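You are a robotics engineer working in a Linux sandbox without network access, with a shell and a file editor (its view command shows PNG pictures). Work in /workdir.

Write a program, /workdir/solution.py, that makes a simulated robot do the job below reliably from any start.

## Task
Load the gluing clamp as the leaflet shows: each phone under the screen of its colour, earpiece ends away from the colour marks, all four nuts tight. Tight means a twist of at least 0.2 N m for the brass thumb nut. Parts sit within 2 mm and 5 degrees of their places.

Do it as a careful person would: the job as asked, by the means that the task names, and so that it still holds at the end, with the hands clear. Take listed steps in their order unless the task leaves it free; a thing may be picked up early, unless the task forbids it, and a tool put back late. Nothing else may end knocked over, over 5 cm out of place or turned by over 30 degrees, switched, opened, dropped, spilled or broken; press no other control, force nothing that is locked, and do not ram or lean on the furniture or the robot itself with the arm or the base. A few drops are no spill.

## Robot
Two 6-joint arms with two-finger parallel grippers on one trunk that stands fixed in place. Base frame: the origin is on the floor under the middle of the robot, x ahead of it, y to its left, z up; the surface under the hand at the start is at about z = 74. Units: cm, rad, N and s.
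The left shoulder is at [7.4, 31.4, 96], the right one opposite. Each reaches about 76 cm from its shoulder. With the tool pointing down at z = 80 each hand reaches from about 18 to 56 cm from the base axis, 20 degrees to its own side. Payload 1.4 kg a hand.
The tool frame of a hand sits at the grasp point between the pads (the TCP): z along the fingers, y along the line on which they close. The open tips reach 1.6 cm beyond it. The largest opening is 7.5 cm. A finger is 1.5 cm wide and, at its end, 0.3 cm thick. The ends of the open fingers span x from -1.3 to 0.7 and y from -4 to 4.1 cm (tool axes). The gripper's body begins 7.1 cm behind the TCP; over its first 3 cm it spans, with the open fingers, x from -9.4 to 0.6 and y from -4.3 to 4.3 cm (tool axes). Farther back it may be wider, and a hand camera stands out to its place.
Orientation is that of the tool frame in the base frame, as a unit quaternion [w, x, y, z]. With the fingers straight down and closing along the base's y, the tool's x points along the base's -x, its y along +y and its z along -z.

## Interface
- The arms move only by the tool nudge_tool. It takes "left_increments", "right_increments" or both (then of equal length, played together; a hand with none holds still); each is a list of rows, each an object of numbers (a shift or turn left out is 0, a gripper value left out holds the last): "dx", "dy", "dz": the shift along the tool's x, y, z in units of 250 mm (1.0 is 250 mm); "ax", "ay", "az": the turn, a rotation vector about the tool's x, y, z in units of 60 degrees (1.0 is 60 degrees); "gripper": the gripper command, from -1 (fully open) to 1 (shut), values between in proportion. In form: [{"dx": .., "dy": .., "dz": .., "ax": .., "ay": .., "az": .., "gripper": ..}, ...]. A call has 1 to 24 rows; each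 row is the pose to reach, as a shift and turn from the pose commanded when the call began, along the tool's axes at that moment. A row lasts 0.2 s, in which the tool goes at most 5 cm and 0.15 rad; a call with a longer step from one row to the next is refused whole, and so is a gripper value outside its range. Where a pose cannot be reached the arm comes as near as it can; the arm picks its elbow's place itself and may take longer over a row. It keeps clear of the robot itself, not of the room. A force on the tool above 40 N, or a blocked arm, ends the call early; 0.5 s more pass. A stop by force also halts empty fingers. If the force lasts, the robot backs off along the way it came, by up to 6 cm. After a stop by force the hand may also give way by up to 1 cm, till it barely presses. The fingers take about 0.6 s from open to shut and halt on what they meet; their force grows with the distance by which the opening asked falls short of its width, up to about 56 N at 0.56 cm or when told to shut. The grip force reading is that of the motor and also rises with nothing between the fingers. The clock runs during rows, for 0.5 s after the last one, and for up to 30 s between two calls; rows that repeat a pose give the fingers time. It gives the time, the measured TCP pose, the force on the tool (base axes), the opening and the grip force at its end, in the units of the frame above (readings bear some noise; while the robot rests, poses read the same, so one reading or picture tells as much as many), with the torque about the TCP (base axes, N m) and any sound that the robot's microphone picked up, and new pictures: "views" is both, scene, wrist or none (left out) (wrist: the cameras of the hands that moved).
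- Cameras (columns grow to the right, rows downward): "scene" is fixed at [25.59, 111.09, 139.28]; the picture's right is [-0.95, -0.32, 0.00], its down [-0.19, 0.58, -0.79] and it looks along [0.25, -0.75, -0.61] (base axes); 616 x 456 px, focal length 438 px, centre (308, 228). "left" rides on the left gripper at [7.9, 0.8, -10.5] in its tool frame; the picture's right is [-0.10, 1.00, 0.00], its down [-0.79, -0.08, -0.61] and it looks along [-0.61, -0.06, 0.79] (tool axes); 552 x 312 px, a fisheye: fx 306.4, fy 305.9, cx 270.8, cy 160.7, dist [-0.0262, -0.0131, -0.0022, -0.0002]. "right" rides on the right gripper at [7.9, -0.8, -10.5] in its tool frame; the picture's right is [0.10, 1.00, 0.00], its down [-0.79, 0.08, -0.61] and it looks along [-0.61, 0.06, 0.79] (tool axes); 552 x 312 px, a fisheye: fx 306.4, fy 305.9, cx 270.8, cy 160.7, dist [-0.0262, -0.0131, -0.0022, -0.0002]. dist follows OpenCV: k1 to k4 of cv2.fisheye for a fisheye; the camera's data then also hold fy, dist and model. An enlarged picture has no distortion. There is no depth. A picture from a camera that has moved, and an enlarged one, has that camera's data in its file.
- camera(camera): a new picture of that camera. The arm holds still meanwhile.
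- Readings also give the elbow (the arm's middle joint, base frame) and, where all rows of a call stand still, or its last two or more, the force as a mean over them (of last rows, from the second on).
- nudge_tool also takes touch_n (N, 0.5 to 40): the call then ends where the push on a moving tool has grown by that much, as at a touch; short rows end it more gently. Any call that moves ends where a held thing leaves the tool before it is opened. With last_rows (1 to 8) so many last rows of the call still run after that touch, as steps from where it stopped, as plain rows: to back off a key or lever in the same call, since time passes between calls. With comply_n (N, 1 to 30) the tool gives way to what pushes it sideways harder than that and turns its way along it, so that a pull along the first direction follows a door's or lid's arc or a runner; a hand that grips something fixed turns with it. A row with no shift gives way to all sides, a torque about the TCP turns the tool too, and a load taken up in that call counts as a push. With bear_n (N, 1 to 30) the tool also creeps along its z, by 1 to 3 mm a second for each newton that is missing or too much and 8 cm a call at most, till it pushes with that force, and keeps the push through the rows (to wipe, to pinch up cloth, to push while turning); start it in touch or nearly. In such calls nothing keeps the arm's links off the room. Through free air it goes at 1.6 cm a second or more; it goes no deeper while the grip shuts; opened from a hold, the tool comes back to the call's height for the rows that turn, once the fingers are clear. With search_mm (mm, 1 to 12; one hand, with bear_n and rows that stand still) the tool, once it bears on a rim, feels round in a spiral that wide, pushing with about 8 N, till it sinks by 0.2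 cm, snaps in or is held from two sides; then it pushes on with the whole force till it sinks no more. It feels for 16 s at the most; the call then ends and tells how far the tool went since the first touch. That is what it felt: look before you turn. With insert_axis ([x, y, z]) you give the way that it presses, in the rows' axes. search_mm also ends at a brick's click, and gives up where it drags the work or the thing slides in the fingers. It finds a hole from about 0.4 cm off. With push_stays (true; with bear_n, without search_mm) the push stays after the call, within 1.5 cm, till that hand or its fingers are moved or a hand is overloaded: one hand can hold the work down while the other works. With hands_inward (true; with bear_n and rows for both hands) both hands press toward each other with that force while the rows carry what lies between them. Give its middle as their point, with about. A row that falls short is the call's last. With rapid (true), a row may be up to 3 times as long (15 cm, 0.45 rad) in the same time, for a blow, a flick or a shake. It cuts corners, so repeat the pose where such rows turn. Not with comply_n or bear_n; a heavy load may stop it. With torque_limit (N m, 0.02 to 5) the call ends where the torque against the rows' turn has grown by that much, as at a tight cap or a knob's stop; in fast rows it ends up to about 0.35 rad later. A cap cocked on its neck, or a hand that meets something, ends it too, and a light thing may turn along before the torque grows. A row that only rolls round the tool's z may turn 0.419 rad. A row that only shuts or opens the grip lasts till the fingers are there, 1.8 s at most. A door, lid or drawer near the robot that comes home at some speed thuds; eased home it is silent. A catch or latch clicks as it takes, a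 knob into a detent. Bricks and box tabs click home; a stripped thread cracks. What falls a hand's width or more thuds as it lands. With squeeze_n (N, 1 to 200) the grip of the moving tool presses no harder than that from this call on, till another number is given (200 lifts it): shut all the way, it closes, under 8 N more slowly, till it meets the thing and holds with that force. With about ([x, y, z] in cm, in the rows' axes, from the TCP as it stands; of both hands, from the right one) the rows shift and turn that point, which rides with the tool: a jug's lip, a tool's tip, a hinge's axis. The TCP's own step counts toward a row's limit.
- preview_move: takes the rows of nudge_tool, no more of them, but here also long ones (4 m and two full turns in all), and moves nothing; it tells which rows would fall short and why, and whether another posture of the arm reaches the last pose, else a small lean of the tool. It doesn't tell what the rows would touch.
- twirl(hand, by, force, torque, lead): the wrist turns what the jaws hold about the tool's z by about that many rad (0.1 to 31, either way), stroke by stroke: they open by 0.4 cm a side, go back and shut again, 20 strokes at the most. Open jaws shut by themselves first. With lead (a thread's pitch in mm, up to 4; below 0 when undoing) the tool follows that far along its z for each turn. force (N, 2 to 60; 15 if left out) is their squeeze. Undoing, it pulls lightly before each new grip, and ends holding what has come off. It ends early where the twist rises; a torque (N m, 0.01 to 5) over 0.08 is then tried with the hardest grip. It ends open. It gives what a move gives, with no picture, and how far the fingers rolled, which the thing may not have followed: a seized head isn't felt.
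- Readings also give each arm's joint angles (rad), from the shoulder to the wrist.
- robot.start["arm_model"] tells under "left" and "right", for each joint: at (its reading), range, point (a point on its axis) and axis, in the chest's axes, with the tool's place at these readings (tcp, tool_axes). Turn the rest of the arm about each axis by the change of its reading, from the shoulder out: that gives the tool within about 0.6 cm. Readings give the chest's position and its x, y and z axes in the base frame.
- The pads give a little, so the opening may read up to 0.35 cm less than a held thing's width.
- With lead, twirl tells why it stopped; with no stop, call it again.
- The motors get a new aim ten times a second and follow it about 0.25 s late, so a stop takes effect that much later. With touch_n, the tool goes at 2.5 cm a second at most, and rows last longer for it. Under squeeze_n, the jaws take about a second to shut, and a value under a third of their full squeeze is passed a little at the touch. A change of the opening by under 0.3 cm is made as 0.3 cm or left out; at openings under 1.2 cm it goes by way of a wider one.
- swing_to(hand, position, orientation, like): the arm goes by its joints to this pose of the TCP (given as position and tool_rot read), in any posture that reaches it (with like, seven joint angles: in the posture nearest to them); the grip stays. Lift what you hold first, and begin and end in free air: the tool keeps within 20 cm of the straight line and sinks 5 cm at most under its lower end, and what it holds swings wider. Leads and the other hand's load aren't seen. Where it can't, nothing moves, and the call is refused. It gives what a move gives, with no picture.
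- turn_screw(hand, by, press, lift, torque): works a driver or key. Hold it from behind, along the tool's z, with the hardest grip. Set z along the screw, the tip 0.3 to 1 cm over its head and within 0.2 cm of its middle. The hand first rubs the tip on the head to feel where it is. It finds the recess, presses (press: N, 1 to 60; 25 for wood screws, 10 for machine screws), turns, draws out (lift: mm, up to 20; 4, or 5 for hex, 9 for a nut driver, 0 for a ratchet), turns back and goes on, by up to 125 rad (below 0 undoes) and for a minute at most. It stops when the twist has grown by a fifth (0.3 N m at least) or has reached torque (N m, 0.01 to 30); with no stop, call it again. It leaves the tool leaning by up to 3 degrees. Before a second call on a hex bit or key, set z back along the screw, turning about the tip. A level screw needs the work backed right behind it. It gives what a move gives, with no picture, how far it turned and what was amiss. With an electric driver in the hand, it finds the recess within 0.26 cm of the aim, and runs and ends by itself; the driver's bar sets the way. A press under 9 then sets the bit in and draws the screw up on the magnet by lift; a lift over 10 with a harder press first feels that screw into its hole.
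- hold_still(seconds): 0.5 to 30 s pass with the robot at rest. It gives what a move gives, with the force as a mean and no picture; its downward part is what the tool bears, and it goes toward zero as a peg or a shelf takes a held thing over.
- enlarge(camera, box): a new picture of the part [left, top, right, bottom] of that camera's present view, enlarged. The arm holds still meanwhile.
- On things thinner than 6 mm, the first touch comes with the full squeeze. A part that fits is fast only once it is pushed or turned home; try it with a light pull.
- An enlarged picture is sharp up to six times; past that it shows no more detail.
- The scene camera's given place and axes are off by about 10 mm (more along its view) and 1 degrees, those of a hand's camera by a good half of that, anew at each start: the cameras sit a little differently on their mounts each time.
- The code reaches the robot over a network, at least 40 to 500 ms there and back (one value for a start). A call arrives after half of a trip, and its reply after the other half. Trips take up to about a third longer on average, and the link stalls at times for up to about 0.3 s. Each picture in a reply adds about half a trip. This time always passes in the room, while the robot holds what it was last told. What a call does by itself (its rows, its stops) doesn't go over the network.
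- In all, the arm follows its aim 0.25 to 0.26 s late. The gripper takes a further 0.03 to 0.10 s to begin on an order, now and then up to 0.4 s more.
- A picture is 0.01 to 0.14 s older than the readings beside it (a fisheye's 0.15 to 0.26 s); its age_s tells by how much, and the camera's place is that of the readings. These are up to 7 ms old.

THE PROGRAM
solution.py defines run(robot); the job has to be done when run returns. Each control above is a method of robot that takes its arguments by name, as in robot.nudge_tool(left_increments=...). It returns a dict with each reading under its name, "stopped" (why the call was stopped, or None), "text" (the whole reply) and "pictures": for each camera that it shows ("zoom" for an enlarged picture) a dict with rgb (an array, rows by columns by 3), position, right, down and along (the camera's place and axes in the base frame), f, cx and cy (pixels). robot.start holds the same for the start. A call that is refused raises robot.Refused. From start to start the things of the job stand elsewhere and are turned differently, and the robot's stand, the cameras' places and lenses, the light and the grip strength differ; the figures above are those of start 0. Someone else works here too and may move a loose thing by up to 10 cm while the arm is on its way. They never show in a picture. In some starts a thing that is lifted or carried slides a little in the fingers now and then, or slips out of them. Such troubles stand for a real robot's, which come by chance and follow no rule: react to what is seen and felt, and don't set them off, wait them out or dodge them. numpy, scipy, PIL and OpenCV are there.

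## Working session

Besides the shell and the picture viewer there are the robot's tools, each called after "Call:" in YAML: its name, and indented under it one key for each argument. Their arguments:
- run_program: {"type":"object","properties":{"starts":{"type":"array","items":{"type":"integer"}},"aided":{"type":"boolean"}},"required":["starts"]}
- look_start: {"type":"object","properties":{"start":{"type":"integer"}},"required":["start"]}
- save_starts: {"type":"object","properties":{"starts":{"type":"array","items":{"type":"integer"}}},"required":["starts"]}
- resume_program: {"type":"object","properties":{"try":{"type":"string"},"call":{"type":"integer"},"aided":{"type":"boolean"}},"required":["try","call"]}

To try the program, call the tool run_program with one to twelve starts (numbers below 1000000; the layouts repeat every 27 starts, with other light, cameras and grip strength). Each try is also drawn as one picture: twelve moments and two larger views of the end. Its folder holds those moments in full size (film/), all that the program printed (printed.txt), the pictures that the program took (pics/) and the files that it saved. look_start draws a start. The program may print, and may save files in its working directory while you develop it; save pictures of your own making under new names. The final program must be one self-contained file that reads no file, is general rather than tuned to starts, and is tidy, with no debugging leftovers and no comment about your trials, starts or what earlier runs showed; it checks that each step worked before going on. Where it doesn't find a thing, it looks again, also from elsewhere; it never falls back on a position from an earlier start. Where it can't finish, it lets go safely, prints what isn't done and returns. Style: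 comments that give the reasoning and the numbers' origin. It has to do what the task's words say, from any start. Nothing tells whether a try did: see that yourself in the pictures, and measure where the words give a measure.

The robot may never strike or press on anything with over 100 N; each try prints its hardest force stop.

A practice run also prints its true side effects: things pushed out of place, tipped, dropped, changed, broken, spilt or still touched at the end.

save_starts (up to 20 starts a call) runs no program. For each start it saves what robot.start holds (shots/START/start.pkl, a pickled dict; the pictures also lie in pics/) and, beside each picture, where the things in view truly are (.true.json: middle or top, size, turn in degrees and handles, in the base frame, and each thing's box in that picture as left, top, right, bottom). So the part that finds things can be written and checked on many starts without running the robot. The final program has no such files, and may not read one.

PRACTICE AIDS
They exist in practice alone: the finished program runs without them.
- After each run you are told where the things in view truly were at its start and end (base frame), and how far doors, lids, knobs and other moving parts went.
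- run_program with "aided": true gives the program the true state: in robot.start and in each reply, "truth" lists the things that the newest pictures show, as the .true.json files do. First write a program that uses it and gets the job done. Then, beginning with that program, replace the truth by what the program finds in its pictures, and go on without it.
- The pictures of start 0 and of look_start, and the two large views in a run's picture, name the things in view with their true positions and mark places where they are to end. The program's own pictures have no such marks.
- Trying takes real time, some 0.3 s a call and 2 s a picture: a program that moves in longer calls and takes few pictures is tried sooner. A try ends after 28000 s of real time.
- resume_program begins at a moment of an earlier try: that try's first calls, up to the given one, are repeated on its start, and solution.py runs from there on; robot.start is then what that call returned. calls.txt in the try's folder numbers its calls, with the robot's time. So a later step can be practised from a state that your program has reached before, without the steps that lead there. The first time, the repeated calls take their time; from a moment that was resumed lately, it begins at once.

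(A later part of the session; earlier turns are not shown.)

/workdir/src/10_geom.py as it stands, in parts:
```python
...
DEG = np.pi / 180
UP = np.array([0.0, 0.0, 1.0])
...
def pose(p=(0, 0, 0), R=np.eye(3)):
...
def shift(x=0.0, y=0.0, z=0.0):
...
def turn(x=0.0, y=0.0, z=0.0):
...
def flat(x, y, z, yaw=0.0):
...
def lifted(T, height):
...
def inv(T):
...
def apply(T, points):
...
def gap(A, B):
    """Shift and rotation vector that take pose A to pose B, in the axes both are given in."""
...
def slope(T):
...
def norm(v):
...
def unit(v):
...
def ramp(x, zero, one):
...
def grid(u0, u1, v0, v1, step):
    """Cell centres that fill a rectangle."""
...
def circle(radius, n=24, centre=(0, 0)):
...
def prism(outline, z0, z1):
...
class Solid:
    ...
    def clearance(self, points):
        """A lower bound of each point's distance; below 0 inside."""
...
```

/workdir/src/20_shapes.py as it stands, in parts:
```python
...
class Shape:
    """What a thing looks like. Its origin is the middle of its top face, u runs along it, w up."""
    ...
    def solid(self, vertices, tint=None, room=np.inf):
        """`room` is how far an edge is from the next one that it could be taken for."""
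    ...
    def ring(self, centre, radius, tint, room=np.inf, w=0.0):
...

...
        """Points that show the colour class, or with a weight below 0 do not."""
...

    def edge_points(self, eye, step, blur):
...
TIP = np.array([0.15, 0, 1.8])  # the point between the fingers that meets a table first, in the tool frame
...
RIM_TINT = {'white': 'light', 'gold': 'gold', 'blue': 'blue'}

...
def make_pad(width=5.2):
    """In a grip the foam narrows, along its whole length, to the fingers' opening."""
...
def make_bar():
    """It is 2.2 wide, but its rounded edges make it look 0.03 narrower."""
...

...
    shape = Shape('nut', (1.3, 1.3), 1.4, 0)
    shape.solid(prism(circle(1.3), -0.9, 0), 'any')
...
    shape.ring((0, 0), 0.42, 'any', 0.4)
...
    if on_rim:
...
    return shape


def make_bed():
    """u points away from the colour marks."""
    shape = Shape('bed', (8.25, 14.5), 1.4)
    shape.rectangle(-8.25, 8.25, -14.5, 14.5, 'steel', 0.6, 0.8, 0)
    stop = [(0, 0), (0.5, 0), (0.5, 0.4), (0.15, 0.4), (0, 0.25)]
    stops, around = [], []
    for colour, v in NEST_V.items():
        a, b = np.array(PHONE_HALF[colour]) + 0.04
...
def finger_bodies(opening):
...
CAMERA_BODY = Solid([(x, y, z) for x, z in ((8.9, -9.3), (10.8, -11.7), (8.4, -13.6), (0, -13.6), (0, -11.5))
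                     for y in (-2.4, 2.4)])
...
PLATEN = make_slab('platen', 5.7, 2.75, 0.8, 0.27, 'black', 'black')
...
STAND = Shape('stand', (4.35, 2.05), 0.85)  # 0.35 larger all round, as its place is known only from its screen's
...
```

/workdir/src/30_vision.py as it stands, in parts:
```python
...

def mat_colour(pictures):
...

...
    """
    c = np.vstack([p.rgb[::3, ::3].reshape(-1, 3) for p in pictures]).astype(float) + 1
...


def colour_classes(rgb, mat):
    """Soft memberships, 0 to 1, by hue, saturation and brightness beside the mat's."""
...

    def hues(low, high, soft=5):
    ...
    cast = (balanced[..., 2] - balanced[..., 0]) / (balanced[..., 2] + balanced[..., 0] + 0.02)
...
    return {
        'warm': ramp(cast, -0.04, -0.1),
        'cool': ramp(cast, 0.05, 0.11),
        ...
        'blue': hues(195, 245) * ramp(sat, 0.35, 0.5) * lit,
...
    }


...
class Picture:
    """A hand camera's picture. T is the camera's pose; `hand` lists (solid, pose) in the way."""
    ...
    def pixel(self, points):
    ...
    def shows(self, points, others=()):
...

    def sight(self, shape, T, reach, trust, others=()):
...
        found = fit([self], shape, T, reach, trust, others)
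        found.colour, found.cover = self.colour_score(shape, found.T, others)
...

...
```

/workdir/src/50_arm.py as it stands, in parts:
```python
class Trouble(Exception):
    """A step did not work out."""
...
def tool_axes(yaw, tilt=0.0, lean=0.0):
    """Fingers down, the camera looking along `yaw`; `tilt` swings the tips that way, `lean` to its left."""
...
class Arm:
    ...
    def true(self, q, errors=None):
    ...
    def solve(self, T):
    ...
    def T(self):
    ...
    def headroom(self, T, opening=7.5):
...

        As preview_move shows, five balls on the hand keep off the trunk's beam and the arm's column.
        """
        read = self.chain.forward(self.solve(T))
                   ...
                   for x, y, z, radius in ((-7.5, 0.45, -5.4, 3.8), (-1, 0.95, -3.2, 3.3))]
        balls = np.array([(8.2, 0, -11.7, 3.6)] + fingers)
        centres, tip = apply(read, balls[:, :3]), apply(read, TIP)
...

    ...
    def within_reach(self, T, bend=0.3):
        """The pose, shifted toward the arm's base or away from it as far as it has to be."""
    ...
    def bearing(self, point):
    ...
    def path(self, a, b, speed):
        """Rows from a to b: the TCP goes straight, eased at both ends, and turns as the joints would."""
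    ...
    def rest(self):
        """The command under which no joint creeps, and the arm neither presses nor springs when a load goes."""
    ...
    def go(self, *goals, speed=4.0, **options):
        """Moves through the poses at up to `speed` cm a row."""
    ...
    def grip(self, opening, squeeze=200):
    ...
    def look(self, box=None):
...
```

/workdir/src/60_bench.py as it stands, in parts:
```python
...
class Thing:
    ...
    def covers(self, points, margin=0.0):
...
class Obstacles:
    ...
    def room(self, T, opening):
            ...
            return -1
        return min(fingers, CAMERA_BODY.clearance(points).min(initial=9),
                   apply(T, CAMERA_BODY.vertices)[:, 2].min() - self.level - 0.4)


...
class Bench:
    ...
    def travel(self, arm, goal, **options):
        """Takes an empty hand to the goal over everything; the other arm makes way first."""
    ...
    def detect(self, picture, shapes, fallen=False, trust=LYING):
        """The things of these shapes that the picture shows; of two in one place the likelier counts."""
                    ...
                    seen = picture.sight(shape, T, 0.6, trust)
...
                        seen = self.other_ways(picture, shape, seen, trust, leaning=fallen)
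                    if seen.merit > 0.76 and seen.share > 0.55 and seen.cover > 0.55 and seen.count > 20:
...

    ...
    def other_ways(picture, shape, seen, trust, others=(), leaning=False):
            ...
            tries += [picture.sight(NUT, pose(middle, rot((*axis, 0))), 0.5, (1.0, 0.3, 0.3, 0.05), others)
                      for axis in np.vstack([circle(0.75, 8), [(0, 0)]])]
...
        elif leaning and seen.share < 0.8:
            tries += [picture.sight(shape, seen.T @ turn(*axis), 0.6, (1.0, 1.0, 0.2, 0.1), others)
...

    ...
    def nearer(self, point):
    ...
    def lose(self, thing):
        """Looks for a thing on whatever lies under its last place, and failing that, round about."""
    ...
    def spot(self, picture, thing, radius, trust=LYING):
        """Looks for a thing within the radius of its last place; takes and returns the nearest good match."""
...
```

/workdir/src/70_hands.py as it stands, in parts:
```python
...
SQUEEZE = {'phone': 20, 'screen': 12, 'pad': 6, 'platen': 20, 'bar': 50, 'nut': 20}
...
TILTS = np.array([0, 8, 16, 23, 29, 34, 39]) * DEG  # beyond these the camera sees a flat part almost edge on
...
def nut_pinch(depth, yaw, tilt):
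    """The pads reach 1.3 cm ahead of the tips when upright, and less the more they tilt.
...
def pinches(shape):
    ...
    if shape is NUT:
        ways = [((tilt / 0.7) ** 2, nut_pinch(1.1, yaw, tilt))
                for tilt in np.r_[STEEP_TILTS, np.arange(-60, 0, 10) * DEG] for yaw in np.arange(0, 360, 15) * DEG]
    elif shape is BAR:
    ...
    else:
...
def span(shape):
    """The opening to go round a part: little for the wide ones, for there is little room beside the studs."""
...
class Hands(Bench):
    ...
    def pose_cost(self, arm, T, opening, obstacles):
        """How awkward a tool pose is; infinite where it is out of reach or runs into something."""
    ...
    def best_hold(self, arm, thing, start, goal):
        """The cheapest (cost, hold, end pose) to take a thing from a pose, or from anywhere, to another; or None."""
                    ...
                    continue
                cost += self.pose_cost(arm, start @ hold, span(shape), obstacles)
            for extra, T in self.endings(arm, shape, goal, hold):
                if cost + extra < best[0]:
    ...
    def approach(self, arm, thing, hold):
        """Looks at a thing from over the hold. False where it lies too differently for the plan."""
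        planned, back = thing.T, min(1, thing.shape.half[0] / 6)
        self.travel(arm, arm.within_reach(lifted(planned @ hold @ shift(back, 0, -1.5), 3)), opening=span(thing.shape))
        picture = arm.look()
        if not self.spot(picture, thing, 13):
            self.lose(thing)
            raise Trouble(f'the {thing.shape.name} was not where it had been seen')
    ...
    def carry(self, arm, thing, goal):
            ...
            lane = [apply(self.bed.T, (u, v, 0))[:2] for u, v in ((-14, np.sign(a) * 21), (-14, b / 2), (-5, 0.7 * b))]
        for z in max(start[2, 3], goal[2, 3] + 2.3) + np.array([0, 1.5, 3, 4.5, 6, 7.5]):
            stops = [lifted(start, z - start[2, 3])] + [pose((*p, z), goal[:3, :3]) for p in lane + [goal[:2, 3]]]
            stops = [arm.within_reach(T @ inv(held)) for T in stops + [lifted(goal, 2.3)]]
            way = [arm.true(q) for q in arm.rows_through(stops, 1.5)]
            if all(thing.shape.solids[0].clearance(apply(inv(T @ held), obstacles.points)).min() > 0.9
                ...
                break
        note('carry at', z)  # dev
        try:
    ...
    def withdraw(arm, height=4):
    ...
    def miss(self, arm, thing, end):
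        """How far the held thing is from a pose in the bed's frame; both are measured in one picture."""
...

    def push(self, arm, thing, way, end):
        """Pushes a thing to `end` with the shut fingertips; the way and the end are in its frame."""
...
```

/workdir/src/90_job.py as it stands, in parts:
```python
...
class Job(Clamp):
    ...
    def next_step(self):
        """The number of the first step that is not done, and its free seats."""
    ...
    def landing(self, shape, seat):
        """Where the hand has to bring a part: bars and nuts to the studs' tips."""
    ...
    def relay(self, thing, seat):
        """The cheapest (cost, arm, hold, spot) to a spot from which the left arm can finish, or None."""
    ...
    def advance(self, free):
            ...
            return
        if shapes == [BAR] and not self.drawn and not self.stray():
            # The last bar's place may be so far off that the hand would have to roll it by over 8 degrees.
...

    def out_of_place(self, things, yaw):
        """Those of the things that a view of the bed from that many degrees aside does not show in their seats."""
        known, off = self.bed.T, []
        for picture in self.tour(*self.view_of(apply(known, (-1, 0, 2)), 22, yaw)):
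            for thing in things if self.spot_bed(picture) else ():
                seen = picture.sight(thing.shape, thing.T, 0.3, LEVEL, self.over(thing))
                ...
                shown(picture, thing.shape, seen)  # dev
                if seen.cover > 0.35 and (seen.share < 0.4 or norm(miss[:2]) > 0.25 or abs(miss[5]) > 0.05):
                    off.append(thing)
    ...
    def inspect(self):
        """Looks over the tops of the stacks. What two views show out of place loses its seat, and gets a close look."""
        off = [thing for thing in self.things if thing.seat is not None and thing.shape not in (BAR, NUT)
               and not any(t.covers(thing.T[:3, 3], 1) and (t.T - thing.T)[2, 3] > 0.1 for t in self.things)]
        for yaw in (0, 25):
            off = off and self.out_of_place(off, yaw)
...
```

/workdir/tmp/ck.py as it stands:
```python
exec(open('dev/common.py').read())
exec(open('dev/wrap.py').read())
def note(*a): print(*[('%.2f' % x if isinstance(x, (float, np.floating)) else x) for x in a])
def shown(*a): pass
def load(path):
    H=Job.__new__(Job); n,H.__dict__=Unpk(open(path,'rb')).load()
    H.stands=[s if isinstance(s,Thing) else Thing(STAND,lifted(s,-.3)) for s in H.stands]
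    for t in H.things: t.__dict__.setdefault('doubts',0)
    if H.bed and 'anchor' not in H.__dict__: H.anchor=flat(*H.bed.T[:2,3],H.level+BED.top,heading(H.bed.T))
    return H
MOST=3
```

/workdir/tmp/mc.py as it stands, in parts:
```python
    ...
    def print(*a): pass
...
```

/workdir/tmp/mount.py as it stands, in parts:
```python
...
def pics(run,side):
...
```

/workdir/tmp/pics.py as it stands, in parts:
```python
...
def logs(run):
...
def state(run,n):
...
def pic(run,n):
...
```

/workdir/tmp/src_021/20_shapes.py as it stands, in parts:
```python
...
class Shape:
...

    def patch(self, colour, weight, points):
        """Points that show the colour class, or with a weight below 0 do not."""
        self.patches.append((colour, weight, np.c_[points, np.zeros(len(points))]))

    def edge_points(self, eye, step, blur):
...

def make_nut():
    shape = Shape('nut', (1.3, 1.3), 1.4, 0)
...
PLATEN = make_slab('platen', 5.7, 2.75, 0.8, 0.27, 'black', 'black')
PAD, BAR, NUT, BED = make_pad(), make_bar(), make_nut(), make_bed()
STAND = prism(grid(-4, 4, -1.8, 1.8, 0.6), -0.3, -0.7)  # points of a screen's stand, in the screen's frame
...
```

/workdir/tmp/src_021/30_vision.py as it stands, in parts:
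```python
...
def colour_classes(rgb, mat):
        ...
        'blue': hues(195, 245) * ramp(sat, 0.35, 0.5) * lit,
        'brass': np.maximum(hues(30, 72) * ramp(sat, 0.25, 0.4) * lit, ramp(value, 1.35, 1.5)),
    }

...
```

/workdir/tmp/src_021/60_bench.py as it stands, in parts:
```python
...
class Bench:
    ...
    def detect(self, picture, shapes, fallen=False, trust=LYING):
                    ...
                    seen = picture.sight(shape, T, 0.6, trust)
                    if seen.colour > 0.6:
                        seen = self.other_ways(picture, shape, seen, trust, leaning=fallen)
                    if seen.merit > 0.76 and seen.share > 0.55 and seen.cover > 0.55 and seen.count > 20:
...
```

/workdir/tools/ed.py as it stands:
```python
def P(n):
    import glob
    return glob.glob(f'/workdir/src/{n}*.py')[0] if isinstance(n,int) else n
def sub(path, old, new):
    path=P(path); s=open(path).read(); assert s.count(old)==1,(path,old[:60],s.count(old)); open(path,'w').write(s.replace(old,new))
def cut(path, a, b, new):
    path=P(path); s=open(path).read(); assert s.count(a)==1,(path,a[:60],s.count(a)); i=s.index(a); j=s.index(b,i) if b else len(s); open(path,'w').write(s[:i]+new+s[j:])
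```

```bash
cd /workdir && python3 - <<'E'
import sys
sys.path.insert(0,'tools')
from ed import *
cut(30,'def mat_colour(pictures):','def colour_classes','''def mat_colour(pictures):
    """The mat has the commonest of the bright, greenish colours; it serves as the white balance.

    A camera's cast mostly trades red for blue. The mat has about as much of each, the floor 40 % more red.
    """
    c = np.vstack([p.rgb[::3, ::3].reshape(-1, 3) for p in pictures]).astype(float) + 1
    r, g, b = np.log(c[c[:, 1] > 80].T)
    chroma, bins = np.c_[r - b, 2 * g - r - b], np.arange(-0.4, 0.5, 0.01)
    weights = ramp(r - b, 0.2, 0.05) * chroma[:, 1].clip(0, 0.25) ** 2
    counts = cv2.GaussianBlur(np.histogram2d(*chroma.T, bins, weights=weights)[0], (0, 0), 2)
    peak = bins[list(np.unravel_index(counts.argmax(), counts.shape))] + 0.005
    return np.median(c[c[:, 1] > 80][norm(chroma - peak) < 0.05], axis=0)


''')
sub(30,'''        'brass': np.maximum(hues(30, 72) * ramp(sat, 0.25, 0.4) * lit, ramp(value, 1.35, 1.5)),
''','''        'brass': np.maximum(hues(30, 72) * ramp(sat, 0.25, 0.4) * lit, glare),
''')
sub(30,'''    return {
        'warm':''','''    glare = np.maximum(ramp(value, 1.35, 1.5), ramp(rgb[..., :2].min(2), 238, 250))
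    return {
        'warm':''')
sub(20,'''    def patch(self, colour, weight, points):
        """Points that show the colour class, or with a weight below 0 do not."""
        self.patches.append((colour, weight, np.c_[points, np.zeros(len(points))]))
''','''    def patch(self, colour, weight, points, plane=np.eye(4)):
        """Points that show the colour class, or with a weight below 0 do not."""
        self.patches.append((colour, weight, apply(plane, np.c_[points, np.zeros(len(points))])))
''')
cut(20,'def make_nut():','def make_bed','''def make_nut(on_rim=False):
    """The knurled rim is on top and hides the hub, unless the nut has fallen and stands like a wheel."""
    shape = Shape('nut', (1.3, 1.3), 1.4, 0)
    shape.solid(prism(circle(1.3), -0.9, 0), 'any')
    shape.solid(prism(circle(0.8), -1.4, -0.9), 'any' if on_rim else None)
    shape.ring((0, 0), 0.42, 'any', 0.4)
    inside, plane = np.vstack([circle(r) for r in (0.65, 0.9, 1.15)]), np.eye(4)
    if on_rim:
        inside, plane = np.vstack([grid(-0.3, 0.3, -1.1, 1.1, 0.2), grid(-0.9, -0.5, -0.6, 0.6, 0.15)]), inv(ON_RIM)
    shape.patch('brass', 1.0, inside, plane)
    shape.patch('brass', -1.0, np.vstack([circle(r) for r in (2.0, 2.3)]), plane)
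    return shape


''')
sub(20,'''RIM_TINT = {''','''ON_RIM = turn(y=np.pi / 2) @ shift(z=0.45)  # a nut that stands on its rim, in a level frame at the rim's middle
RIM_TINT = {''')
sub(20,'''PAD, BAR, NUT, BED = make_pad(), make_bar(), make_nut(), make_bed()''','''PAD, BAR, NUT, WHEEL, BED = make_pad(), make_bar(), make_nut(), make_nut(on_rim=True), make_bed()''')
sub(30,'''    def sight(self, shape, T, reach, trust, others=()):
''','''    def sight(self, shape, T, reach, trust, others=()):
        shape = WHEEL if shape is NUT and slope(T) > 1.2 else shape
''')
sub(60,'''                      for axis in np.vstack([circle(0.75, 8), [(0, 0)]])]
''','''                      for axis in np.vstack([circle(0.75, 8), [(0, 0)]])]
            tries += [picture.sight(NUT, flat(*middle, yaw) @ ON_RIM, 0.6, (1.0, 1.0, 0.08, 0.2), others)
                      for yaw in np.arange(16) * np.pi / 8 if leaning]
''')
sub(60,'''                    if seen.colour > 0.6:
''','''                    if seen.colour > (0.35 if fallen and shape is NUT else 0.6):
''')
E
cat > tmp/t3.py <<'E'
exec(open('tmp/pics.py').read())
for run in sorted(glob.glob('runs/02[89]_start*')):
    L=pickle.load(open(run+'/log.pkl','rb')); out=[]; H=state(run[5:],0)
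    for side in ('right','left'):
        P=[Picture(dict(p[side],rgb=cv2.imdecode(p[side]['png'],1))) for n,k,r,p in L[:70] if n=='camera' and k['camera']==side][:6]
        out.append('%s %s'%(side[0],(mat_colour(P)-getattr(H,side).mat).astype(int)))
    print(run[5:],*out,end=' ; ')
E
cat > tmp/t4.py <<'E'
exec(open('tmp/pics.py').read())
run='029_start38'; L=logs(run)[0]
for n in [n for n in range(777,900) if L[n][3]]:
    p=pic(run,n); H=state(run,n); t=time.time()
    uv=p.pixel(np.array([[26.3,41.6,75]]))[0]; vis=p.shows(np.array([[26.3,41.6,75]]))[0]
    d=[(t,s) for t,s in H.detect(p,[NUT],True) if not H.bed.covers(t.T[:3,3],1)]
    if vis or d: print(n,vis,uv.round(),'%.1fs'%(time.time()-t),*['%s ax%s %.2f %.2f n%d'%(t.T[:3,3],t.T[:3,2],s.share,s.colour,s.count) for t,s in d])
E
timeout 250 python3 tmp/t3.py; echo; timeout 300 python3 tmp/t4.py
```

```text
028_start0 r [0 1 0] l [-3 -3 -2] ; 028_start10 r [-4 -1 -2] l [-1  0  0] ; 028_start11 r [3 4 3] l [-3 -3 -2] ; 028_start12 r [5 7 6] l [-1 -1  0] ; 028_start13 r [-1 -2 -1] l [-1 -3 -2] ; 028_start2 r [-3 -4 -3] l [ 0 -1  0] ; 028_start3 r [-2  5 10] l [-2 -2 -2] ; 028_start4 r [2 2 2] l [1 2 3] ; 028_start6 r [1 1 0] l [-1 -2 -2] ; 028_start7 r [-2 -2 -2] l [-3 -4 -3] ; 028_start8 r [ 3 10 10] l [-4 -4 -4] ; 028_start9 r [-2 -2 -1] l [-3 -5 -3] ; 029_start28 r [-2 -3 -3] l [-1 -1  0] ; 029_start29 r [-2 -3 -3] l [-4 -5 -4] ; 029_start30 r [-3 -3 -3] l [-6 -6 -5] ; 029_start31 r [1 3 2] l [-2 -3 -2] ; 029_start32 r [16 47 65] l [-2 -2 -2] ; 029_start33 r [ 3 10 17] l [4 3 4] ; 029_start35 r [0 4 3] l [-1 -2 -1] ; 029_start38 r [1 5 4] l [-2 -3 -3] ; 029_start39 r [2 3 2] l [-1 -1 -1] ; 029_start40 r [-1  7  5] l [-1  0 -1] ; 029_start66 r [-3 -4 -3] l [-2 -3 -2] ; 029_start93 r [-1  1  0] l [-2 -2  0] ; 
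779 True [303.00  43.00] 5.7s [26.01 41.55 75.39] ax[-1.00  0.04  0.01] 0.97 0.81 n116 [20.86 24.88 76.81] ax[ 0.67 -0.75  0.01] 0.73 0.80 n47
781 True [326.00  70.00] 4.2s [26.37 41.60 74.84] ax[-0.99  0.10 -0.13] 0.74 0.93 n73
783 True [309.00  70.00] 5.3s [26.26 41.63 74.65] ax[-1.00  0.02  0.02] 0.89 0.78 n107
787 True [314.00 104.00] 4.3s [27.21 39.88 78.51] ax[ 1.00 -0.00  0.07] 0.77 0.86 n78
789 True [271.00  55.00] 4.9s [26.02 41.62 75.50] ax[-1.00  0.04 -0.00] 0.83 0.81 n100
791 True [324.00  73.00] 3.8s [26.60 41.97 73.60] ax[-0.99  0.11 -0.12] 0.81 0.94 n80 [25.99 41.51 75.60] ax[-1.00  0.05 -0.01] 0.71 0.97 n86
801 False [ 355.00 -177.00] 3.9s [81.91 35.14 75.22] ax[0.88 0.47 0.03] 0.92 0.84 n71
803 True [348.00  70.00] 4.3s [27.15 41.50 75.56] ax[ 1.00 -0.02 -0.07] 0.70 0.88 n87
808 False [ 114.00 -182.00] 3.2s [83.30 30.26 75.22] ax[ 0.08 -1.00 -0.01] 0.82 0.78 n77
812 False [ 451.00 -170.00] 2.6s [73.65 39.52 78.83] ax[-0.41  0.91 -0.00] 0.71 1.00 n71 [80.25 42.25 75.45] ax[-0.40  0.30  0.87] 0.93 0.60 n67
833 True [311.00 265.00] 4.9s [22.66 38.55 75.24] ax[0.01 0.00 1.00] 0.89 0.64 n33
837 True [264.00 151.00] 4.4s [26.21 41.51 75.07] ax[-1.00  0.03  0.01] 0.97 0.70 n114 [17.12 43.75 77.45] ax[-0.90  0.43 -0.10] 0.65 0.91 n63
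839 True [228.00  66.00] 5.2s [19.11 62.50 76.26] ax[0.05 1.00 0.04] 0.69 0.91 n41
845 True [397.00  25.00] 4.6s [26.12 41.80 74.10] ax[-1.00  0.08 -0.02] 0.76 0.97 n75 [27.44 41.04 76.05] ax[ 1.00  0.01 -0.02] 0.77 0.83 n77 [22.15 27.51 79.49] ax[-1.00 -0.01 -0.03] 0.72 0.81 n56
862 True [531.00 198.00] 5.1s [19.16  5.25 76.02] ax[ 0.44  0.90 -0.00] 0.77 0.91 n69
869 False [120.00 -39.00] 4.6s [19.52 68.12 79.11] ax[-0.10  0.99 -0.05] 0.67 0.97 n62
879 False [ 319.00 -197.00] 4.1s [80.05 32.78 75.09] ax[-0.71 -0.71 -0.06] 0.85 0.94 n80
881 True [316.00   6.00] 4.2s
```

```bash
cd /workdir && python3 - <<'E'
import sys
sys.path.insert(0,'tools')
from ed import *
sub(60,'''            tries += [picture.sight(NUT, flat(*middle, yaw) @ ON_RIM, 0.6, (1.0, 1.0, 0.08, 0.2), others)
                      for yaw in np.arange(16) * np.pi / 8 if leaning]
''','''            wheels = [picture.sight(NUT, flat(*middle, yaw) @ ON_RIM, 0.6, (1.0, 1.0, 0.08, 0.2), others)
                      for yaw in np.arange(16) * np.pi / 8 if leaning]
            # Of so many guesses, one fits three quarters of its edges to any patch of the yellow floor.
            tries += [wheel for wheel in wheels if wheel.share > 0.8]
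''')
E
cat > tmp/t5.py <<'E'
exec(open('tmp/pics.py').read())
def note(*a): pass
H=state('029_start38',776); H.failed=[]
nut=[t for t in H.things if t.shape is NUT and t.seat is None][0]; nut.held=None
seat=H.next_step()[1][0][1]
for p in ((26.5,41.6,75.3),(27,30,75.3),(30,15,75.7),(36,35,75.7),(38,10,75.7)):
    out=[]
    for yaw in np.arange(8)*45:
        nut.T=flat(*p,yaw*DEG)@ON_RIM; t=time.time()
        d=H.best_hold(H.left,nut,nut.T,H.landing(NUT,seat)); r=H.relay(nut,seat)
        f=lambda hold:'%.0f'%(np.arcsin((hold@turn(y=np.pi))[2,0])/DEG)
        out.append('%d: %s/%s'%(yaw,'%.1f(%s)'%(d[0],f(d[1])) if d else '-','%.1f%s(%s)'%(r[0],r[1].side[0],f(r[2])) if r else '-'))
    print(p,*out,'%.0fs'%(time.time()-t),flush=True)
E
timeout 570 python3 tmp/t5.py
```

```text
(26.5, 41.6, 75.3) 0: 1.4(47)/1.5l(43) 45: 1.6(47)/1.8l(47) 90: 0.7(34)/0.7l(34) 135: 0.1(8)/0.1l(8) 180: -/- 225: -/- 270: 0.0(8)/0.0l(8) 315: 0.5(23)/0.5l(23) 0s
(27, 30, 75.3) 0: 1.4(47)/1.6l(43) 45: 0.9(34)/0.9l(34) 90: 0.2(16)/0.2l(16) 135: 1.0(23)/1.0l(23) 180: -/- 225: 0.8(23)/0.8l(23) 270: 0.2(16)/0.2l(16) 315: 0.9(34)/0.9l(34) 0s
(30, 15, 75.7) 0: 2.9(47)/3.0l(47) 45: 0.7(34)/0.7l(34) 90: 0.2(16)/0.2l(16) 135: -/2.6l(-50) 180: -/1.0r(29) 225: 0.2(16)/0.2l(16) 270: 1.0(39)/1.0l(39) 315: -/0.7r(29) 1s
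(36, 35, 75.7) 0: -/- 45: -/- 90: 0.5(29)/0.5l(29) 135: 0.3(16)/0.3l(16) 180: -/2.4l(-40) 225: -/1.8l(-40) 270: 0.2(16)/0.2l(16) 315: -/- 0s
(38, 10, 75.7) 0: -/- 45: -/5.3l(-60) 90: 0.2(16)/0.2l(16) 135: -/2.6l(-50) 180: -/2.3l(-40) 225: 0.2(16)/0.2l(16) 270: 1.4(47)/- 315: -/- 0s
```

```bash
cd /workdir && python3 - <<'E'
import sys
sys.path.insert(0,'tools')
from ed import *
# the wrist against the robot's own body
sub(50,'''        As preview_move shows, five balls on the hand keep off the trunk's beam and the arm's column.
''','''        As preview_move shows, balls on the fingers, camera and wrist keep off the trunk's beam and the arm's column.
''')
sub(50,'''        balls = np.array([(8.2, 0, -11.7, 3.6)] + fingers)''','''        balls = np.array([(8.2, 0, -11.7, 3.6), (*-self.chain.hand, 5.8)] + fingers)''')
# the gripper's body against the table
sub(60,'''        return min(fingers, CAMERA_BODY.clearance(points).min(initial=9),
                   apply(T, CAMERA_BODY.vertices)[:, 2].min() - self.level - 0.4)''','''        lowest = min(apply(T, body.vertices)[:, 2].min() for body in (CAMERA_BODY, finger_bodies(opening)[-1]))
        return min(fingers, CAMERA_BODY.clearance(points).min(initial=9), lowest - self.level - 0.4)''')
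sub(70,'''                cost += self.pose_cost(arm, start @ hold, span(shape), obstacles)
''','''                # Round a nut that has tipped, the fingers had best close along its level diameter.
                cost += self.pose_cost(arm, start @ hold, span(shape), obstacles) + ((start @ hold)[2, 1] / 0.3) ** 2
''')
sub(70,'''        planned, back = thing.T, min(1, thing.shape.half[0] / 6)
        self.travel(arm, arm.within_reach(lifted(planned @ hold @ shift(back, 0, -1.5), 3)), opening=span(thing.shape))
        picture = arm.look()
        if not self.spot(picture, thing, 13):
''','''        planned, back, self.attempt = thing.T, min(1, thing.shape.half[0] / 6), thing.T @ hold
        self.travel(arm, arm.within_reach(lifted(planned @ hold @ shift(back, 0, -1.5), 3)), opening=span(thing.shape))
        if not self.spot(arm.look(), thing, 13):
            self.attempt = None
''')
sub(70,'''    def push(self, arm, thing, way, end):''','''    def topple(self, nut):
        """Tips a nut that stands on its rim over onto its hub: the shut fingertips push near the top of its face."""
        arm, obstacles = self.nearer(nut.T[:3, 3]), self.obstacles(nut)

        def way(yaw, tilt):
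            axes, face = tool_axes(arm.bearing(nut.T[:3, 3]) + yaw, tilt), unit(nut.T[:3, 2] * (1, 1, 0))
            return [pose(nut.T[:3, 3] + 0.6 * UP + ahead * face) @ axes @ shift(*-TIP) for ahead in (2.8, -1.3)]
        cost, *angles = min((abs(yaw) + tilt + max(self.pose_cost(arm, T, 0, obstacles) for T in way(yaw, tilt)), yaw, tilt)
                            for yaw in (0, -0.7, 0.7, -1.4, 1.4) for tilt in TILTS)
        if cost == np.inf:
            raise Trouble('the hand finds no room to tip a nut over')
        self.attempt = way(*angles)[0]
        self.travel(arm, arm.within_reach(lifted(self.attempt, 4)), opening=7.5)
        self.spot(arm.look(), nut, 1.5)
        note('TOPPLE', nut.T[:3, 3], nut.T[:3, 2], cost, *angles)  # dev
        if slope(nut.T) > 1.2:
            start, end = way(*angles)
            arm.grip(0, SQUEEZE['pad'])
            arm.go(arm.within_reach(lifted(start, 3)), start, end, speed=1.0)
            note('toppled', gap(end, arm.T))  # dev
            self.withdraw(arm)
        self.lose(nut)

    def push(self, arm, thing, way, end):''')
sub(90,'''        if shapes == [BAR] and not self.drawn''','''        for thing, _ in pairs:
            if thing.shape is NUT and slope(thing.T) > 1.2:
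                return self.topple(thing)
        if shapes == [BAR] and not self.drawn''')
cut(90,'    def out_of_place(self','        known, off =','''    def out_of_place(self, things, yaw):
        """Those of the things that a view of the bed from that many degrees aside does not show in their seats."""
        # A bar leaves so little of a platen's edges in view that its place is good only to 0.3 cm.
        least, play = (0.25, 0.45) if any(t.shape is BAR and t.seat is not None for t in self.things) else (0.4, 0.25)
''')
sub(90,'''(seen.share < 0.4 or norm(miss[:2]) > 0.25 or''','''(seen.share < least or norm(miss[:2]) > play or''')
sub(90,'''What two views show''','''What three views show''')
sub(90,'''for yaw in (0, 25):''','''for yaw in (0, 25, -20):''')
E
awk 'length>120 && !/# dev/{print FILENAME": "FNR}' src/*.py
cat > tmp/t5.py <<'E'
exec(open('tmp/pics.py').read())
def note(*a): pass
for n in (740,742,744,753):
    H=state('029_start30',n); seat=H.next_step()[1][0][1]
    for nut in [t for t in H.things if t.shape is NUT and t.seat is None]:
        d=H.best_hold(H.left,nut,nut.T,H.landing(NUT,seat)); r=H.relay(nut,seat)
        f=lambda hold:'rel %.0f world %.0f q%s'%(np.arcsin((hold@turn(y=np.pi))[2,0])/DEG,180-slope(nut.T@hold)/DEG,H.left.solve(nut.T@hold))
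        print(n,nut.T[:3,3],nut.T[:3,2],'%.1f(%s)'%(d[0],f(d[1])) if d else '-','%.1f%s(%s)'%(r[0],r[1].side[0],f(r[2])) if r else '-')
H=state('029_start38',776); H.failed=[]
nut=[t for t in H.things if t.shape is NUT and t.seat is None][0]; nut.held=None
seat=H.next_step()[1][0][1]
for p in ((26.5,41.6,75.2),(26.5,30,75.2),(26.5,22,75.2),(30,15,75.5),(36,35,75.5),(38,10,75.5)):
    out=[]
    for yaw in np.arange(8)*45:
        nut.T=flat(*p,yaw*DEG)@turn(y=0.75); t=time.time()
        d=H.best_hold(H.left,nut,nut.T,H.landing(NUT,seat)); r=H.relay(nut,seat)
        f=lambda hold:'%.0f'%(180-slope(nut.T@hold)/DEG)
        out.append('%d: %s/%s'%(yaw,'%.1f(%s)'%(d[0],f(d[1])) if d else '-','%.1f%s(%s)'%(r[0],r[1].side[0],f(r[2])) if r else '-'))
    print(p,*out,flush=True)
E
timeout 570 python3 tmp/t5.py
```

```text
src/70_hands.py: 402
src/90_job.py: 263
740 [26.34 29.25 75.32] [-0.74 -0.12  0.66] - 2.6l(rel -50 world 2 q[0.01 0.36 2.42 0.38 1.54 0.20])
742 [26.64 29.30 75.15] [-0.41 -0.21  0.89] 1.2(rel -20 world 10 q[-0.11  0.22  2.66  0.09  1.52  0.68]) 0.9l(rel -20 world 10 q[-0.11  0.22  2.66  0.09  1.52  0.68])
744 [26.70 29.55 75.17] [-0.52 -0.42  0.74] 2.2(rel -30 world 13 q[-0.03  0.18  2.70  0.06  1.65  0.76]) 1.9l(rel -40 world 5 q[0.01 0.36 2.44 0.37 1.67 0.61])
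753 [26.70 29.55 75.17] [-0.52 -0.42  0.74] 2.2(rel -30 world 13 q[-0.03  0.18  2.70  0.06  1.65  0.76]) 1.9l(rel -40 world 5 q[0.01 0.36 2.44 0.37 1.67 0.61])
(26.5, 41.6, 75.2) 0: 0.0(35)/0.0l(35) 45: 0.0(35)/0.0l(35) 90: 0.0(35)/0.0l(35) 135: 0.0(43)/0.0l(43) 180: -/2.6l(7) 225: 2.5(16)/1.8l(3) 270: 0.0(43)/0.0l(43) 315: 0.0(35)/0.0l(35)
(26.5, 30, 75.2) 0: 0.0(35)/0.0l(35) 45: 0.0(35)/0.0l(35) 90: 0.0(35)/0.0l(35) 135: 1.9(13)/1.7l(13) 180: -/2.6l(3) 225: 2.1(13)/1.8l(3) 270: 0.0(35)/0.0l(35) 315: 0.0(35)/0.0l(35)
(26.5, 22, 75.2) 0: 0.0(35)/0.0l(35) 45: 0.0(35)/0.0l(35) 90: 0.0(43)/0.0l(43) 135: 1.7(13)/1.5l(13) 180: -/2.4l(3) 225: 1.7(0)/1.6l(13) 270: 0.0(35)/0.0l(35) 315: 0.0(35)/0.0l(35)
(30, 15, 75.5) 0: 0.1(35)/0.1l(35) 45: 0.0(35)/0.0l(35) 90: 0.0(43)/0.0l(43) 135: 0.3(43)/0.1l(33) 180: 1.5(13)/1.1r(16) 225: 0.0(43)/0.0l(43) 270: 0.0(35)/0.0l(35) 315: 0.2(27)/0.2l(27)
(36, 35, 75.5) 0: 0.5(14)/0.5l(14) 45: 0.5(14)/0.5l(14) 90: 0.0(35)/0.0l(35) 135: 0.0(43)/0.0l(43) 180: 0.1(43)/0.1l(33) 225: 0.0(43)/0.0l(43) 270: 0.0(43)/0.0l(43) 315: 0.5(14)/0.5l(14)
(38, 10, 75.5) 0: 1.6(21)/- 45: 1.9(22)/- 90: 4.2(29)/- 135: 2.0(50)/- 180: 1.7(50)/- 225: 2.7(10)/- 270: -/- 315: 2.8(11)/-
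```

```bash
cd /workdir && python3 - <<'E'
import sys
sys.path.insert(0,'tools')
from ed import *
sub(70,'''        ways = [((tilt / 0.7) ** 2, nut_pinch(1.1, yaw, tilt))
''','''        ways = [(tilt ** 2, nut_pinch(1.1, yaw, tilt))
''')
sub(70,'''                # Round a nut that has tipped, the fingers had best close along its level diameter.
                cost += self.pose_cost(arm, start @ hold, span(shape), obstacles) + ((start @ hold)[2, 1] / 0.3) ** 2
''','''                cost += self.pose_cost(arm, start @ hold, span(shape), obstacles)
                if shape is NUT:
                    # The hand should follow a tipped nut only half way, and close along its level diameter.
                    cost += (np.pi - slope(start @ hold)) ** 2 + ((start @ hold)[2, 1] / 0.3) ** 2
''')
cut(70,'''        for z in max(start[2, 3], goal[2, 3] + 2.3) + np.array''','''            way = [arm.true(q)''','''        here, there, top = start[:2, 3], goal[:2, 3], max(start[2, 3], goal[2, 3] + 2.3)
        routes = [[(*p, z) for p in (here, *lane, there)] for z in top + np.arange(0, 8, 1.5)]
        if thing.shape is NUT and top > start[2, 3] + 4:
            # From high up a nut could bounce off the table, so it rises only just before the bed.
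            foot, low = apply(self.bed.T, (-13, b, 0))[:2], start[2, 3] + 0.5
            routes.insert(0, [(*here, low), (*foot, low), (*foot, top), (*there, top)])
        for first, *rest in routes:
            stops = [pose(first, start[:3, :3]), *(pose(p, goal[:3, :3]) for p in rest), lifted(goal, 2.3)]
            stops = [arm.within_reach(T @ inv(held)) for T in stops]
''')
sub(70,'''        note('carry at', z)  # dev''','''        note('carry at', first[2], rest[-1][2])  # dev''')
sub(70,'''        cost, *angles = min((abs(yaw) + tilt + max(self.pose_cost(arm, T, 0, obstacles) for T in way(yaw, tilt)), yaw, tilt)
                            for yaw in (0, -0.7, 0.7, -1.4, 1.4) for tilt in TILTS)
''','''        cost, *angles = min((max(self.pose_cost(arm, T, 0, obstacles) for T in way(yaw, tilt)) + abs(yaw) + tilt,
                             yaw, tilt) for yaw in (0, -0.7, 0.7, -1.4, 1.4) for tilt in TILTS)
''')
sub(90,'''        """Looks over the tops of the stacks. What three views show out of place loses its seat, and gets a close look."""''','''        """Looks over the stacks' tops. What three views show out of place loses its seat, and gets a close look."""''')
E
awk 'length>120 && !/# dev/{print FILENAME": "FNR}' src/*.py; timeout 570 python3 tmp/t5.py | cut -c1-200; for s in 93 35 40 31 29 28 33; do echo == $s; grep TROUBLE runs/029_start$s/notes.txt | cut -c1-130; done
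```

```text
740 [26.34 29.25 75.32] [-0.74 -0.12  0.66] - 1.8l(rel -50 world 2 q[0.01 0.36 2.42 0.38 1.54 0.20])
742 [26.64 29.30 75.15] [-0.41 -0.21  0.89] 1.0(rel -30 world 3 q[-0.06  0.38  2.43  0.37  1.53  0.47]) 0.8l(rel -20 world 10 q[-0.11  0.22  2.66  0.09  1.52  0.68])
744 [26.70 29.55 75.17] [-0.52 -0.42  0.74] 2.0(rel -30 world 13 q[-0.03  0.18  2.70  0.06  1.65  0.76]) 1.4l(rel -40 world 5 q[0.01 0.36 2.44 0.37 1.67 0.61])
753 [26.70 29.55 75.17] [-0.52 -0.42  0.74] 2.0(rel -30 world 13 q[-0.03  0.18  2.70  0.06  1.65  0.76]) 1.4l(rel -40 world 5 q[0.01 0.36 2.44 0.37 1.67 0.61])
(26.5, 41.6, 75.2) 0: 0.3(20)/0.3l(20) 45: 0.3(20)/0.3l(20) 90: 0.3(20)/0.3l(20) 135: 0.3(20)/0.3l(20) 180: -/1.8l(7) 225: 2.3(16)/1.3l(3) 270: 0.3(20)/0.3l(20) 315: 0.3(20)/0.3l(20)
(26.5, 30, 75.2) 0: 0.3(20)/0.3l(20) 45: 0.3(20)/0.3l(20) 90: 0.3(20)/0.3l(20) 135: 1.7(13)/1.3l(3) 180: -/1.8l(7) 225: 1.9(13)/1.3l(3) 270: 0.3(20)/0.3l(20) 315: 0.3(20)/0.3l(20)
(26.5, 22, 75.2) 0: 0.3(20)/0.3l(20) 45: 0.3(20)/0.3l(20) 90: 0.3(20)/0.3l(20) 135: 1.5(13)/1.3l(13) 180: -/1.8l(7) 225: 1.1(4)/1.2l(0) 270: 0.3(20)/0.3l(20) 315: 0.3(20)/0.3l(20)
(30, 15, 75.5) 0: 0.3(20)/0.3l(20) 45: 0.3(20)/0.3l(20) 90: 0.3(27)/0.3l(27) 135: 0.9(43)/0.4l(33) 180: 1.3(13)/0.8r(13) 225: 0.3(20)/0.3l(20) 270: 0.3(20)/0.3l(20) 315: 0.3(20)/0.3l(20)
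(36, 35, 75.5) 0: 0.3(14)/0.3l(14) 45: 0.3(14)/0.3l(14) 90: 0.3(20)/0.3l(20) 135: 0.4(35)/0.4l(33) 180: 0.6(43)/0.4l(33) 225: 0.6(43)/0.4l(33) 270: 0.3(20)/0.3l(20) 315: 0.3(14)/0.3l(14)
(38, 10, 75.5) 0: 1.6(16)/- 45: 1.8(22)/- 90: 4.1(29)/- 135: 2.8(50)/- 180: 2.4(50)/- 225: 2.1(10)/- 270: -/- 315: 2.3(10)/-
== 93
[219 427] TROUBLE the fingers missed the white screen
[235 452] TROUBLE the fingers missed the white screen
[1717 3122] TROUBLE a nut is not made out on its stud
[1758 3190] TROUBLE a nut is not made out on its stud
[1797 3254] TROUBLE a nut is not made out on its stud
[1828 3307] TROUBLE a nut is not made out on its stud
== 35
[120 290] TROUBLE the fingers missed the blue phone
[233 496] TROUBLE the left arm stopped: stopped in row 14 (left hand): the held thing left the tool; the commanded pose is now the
[451 840] TROUBLE the left arm stopped: stopped in row 6 (left hand): the held thing left the tool; the commanded pose is now the 
== 40
[114 269] TROUBLE the left arm stopped: stopped in row 14 (left hand): the held thing left the tool; the commanded pose is now the
[362 675] TROUBLE the fingers did not get down beside the pad
[379 706] TROUBLE the left arm stopped: stopped in row 2 (left hand): the force on the tool passed its limit at 40 N (the readings
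[398 736] TROUBLE the fingers did not get down beside the pad
== 31
[772 1445] TROUBLE the bed is not made out
== 29
[257 514] TROUBLE the fingers missed the blue screen
[958 1701] TROUBLE the left arm stopped: ["row 1 (row 1: the arm would meet the robot's body; short by 1.1 cm and 0.017 rad)"]
== 28
== 33
```

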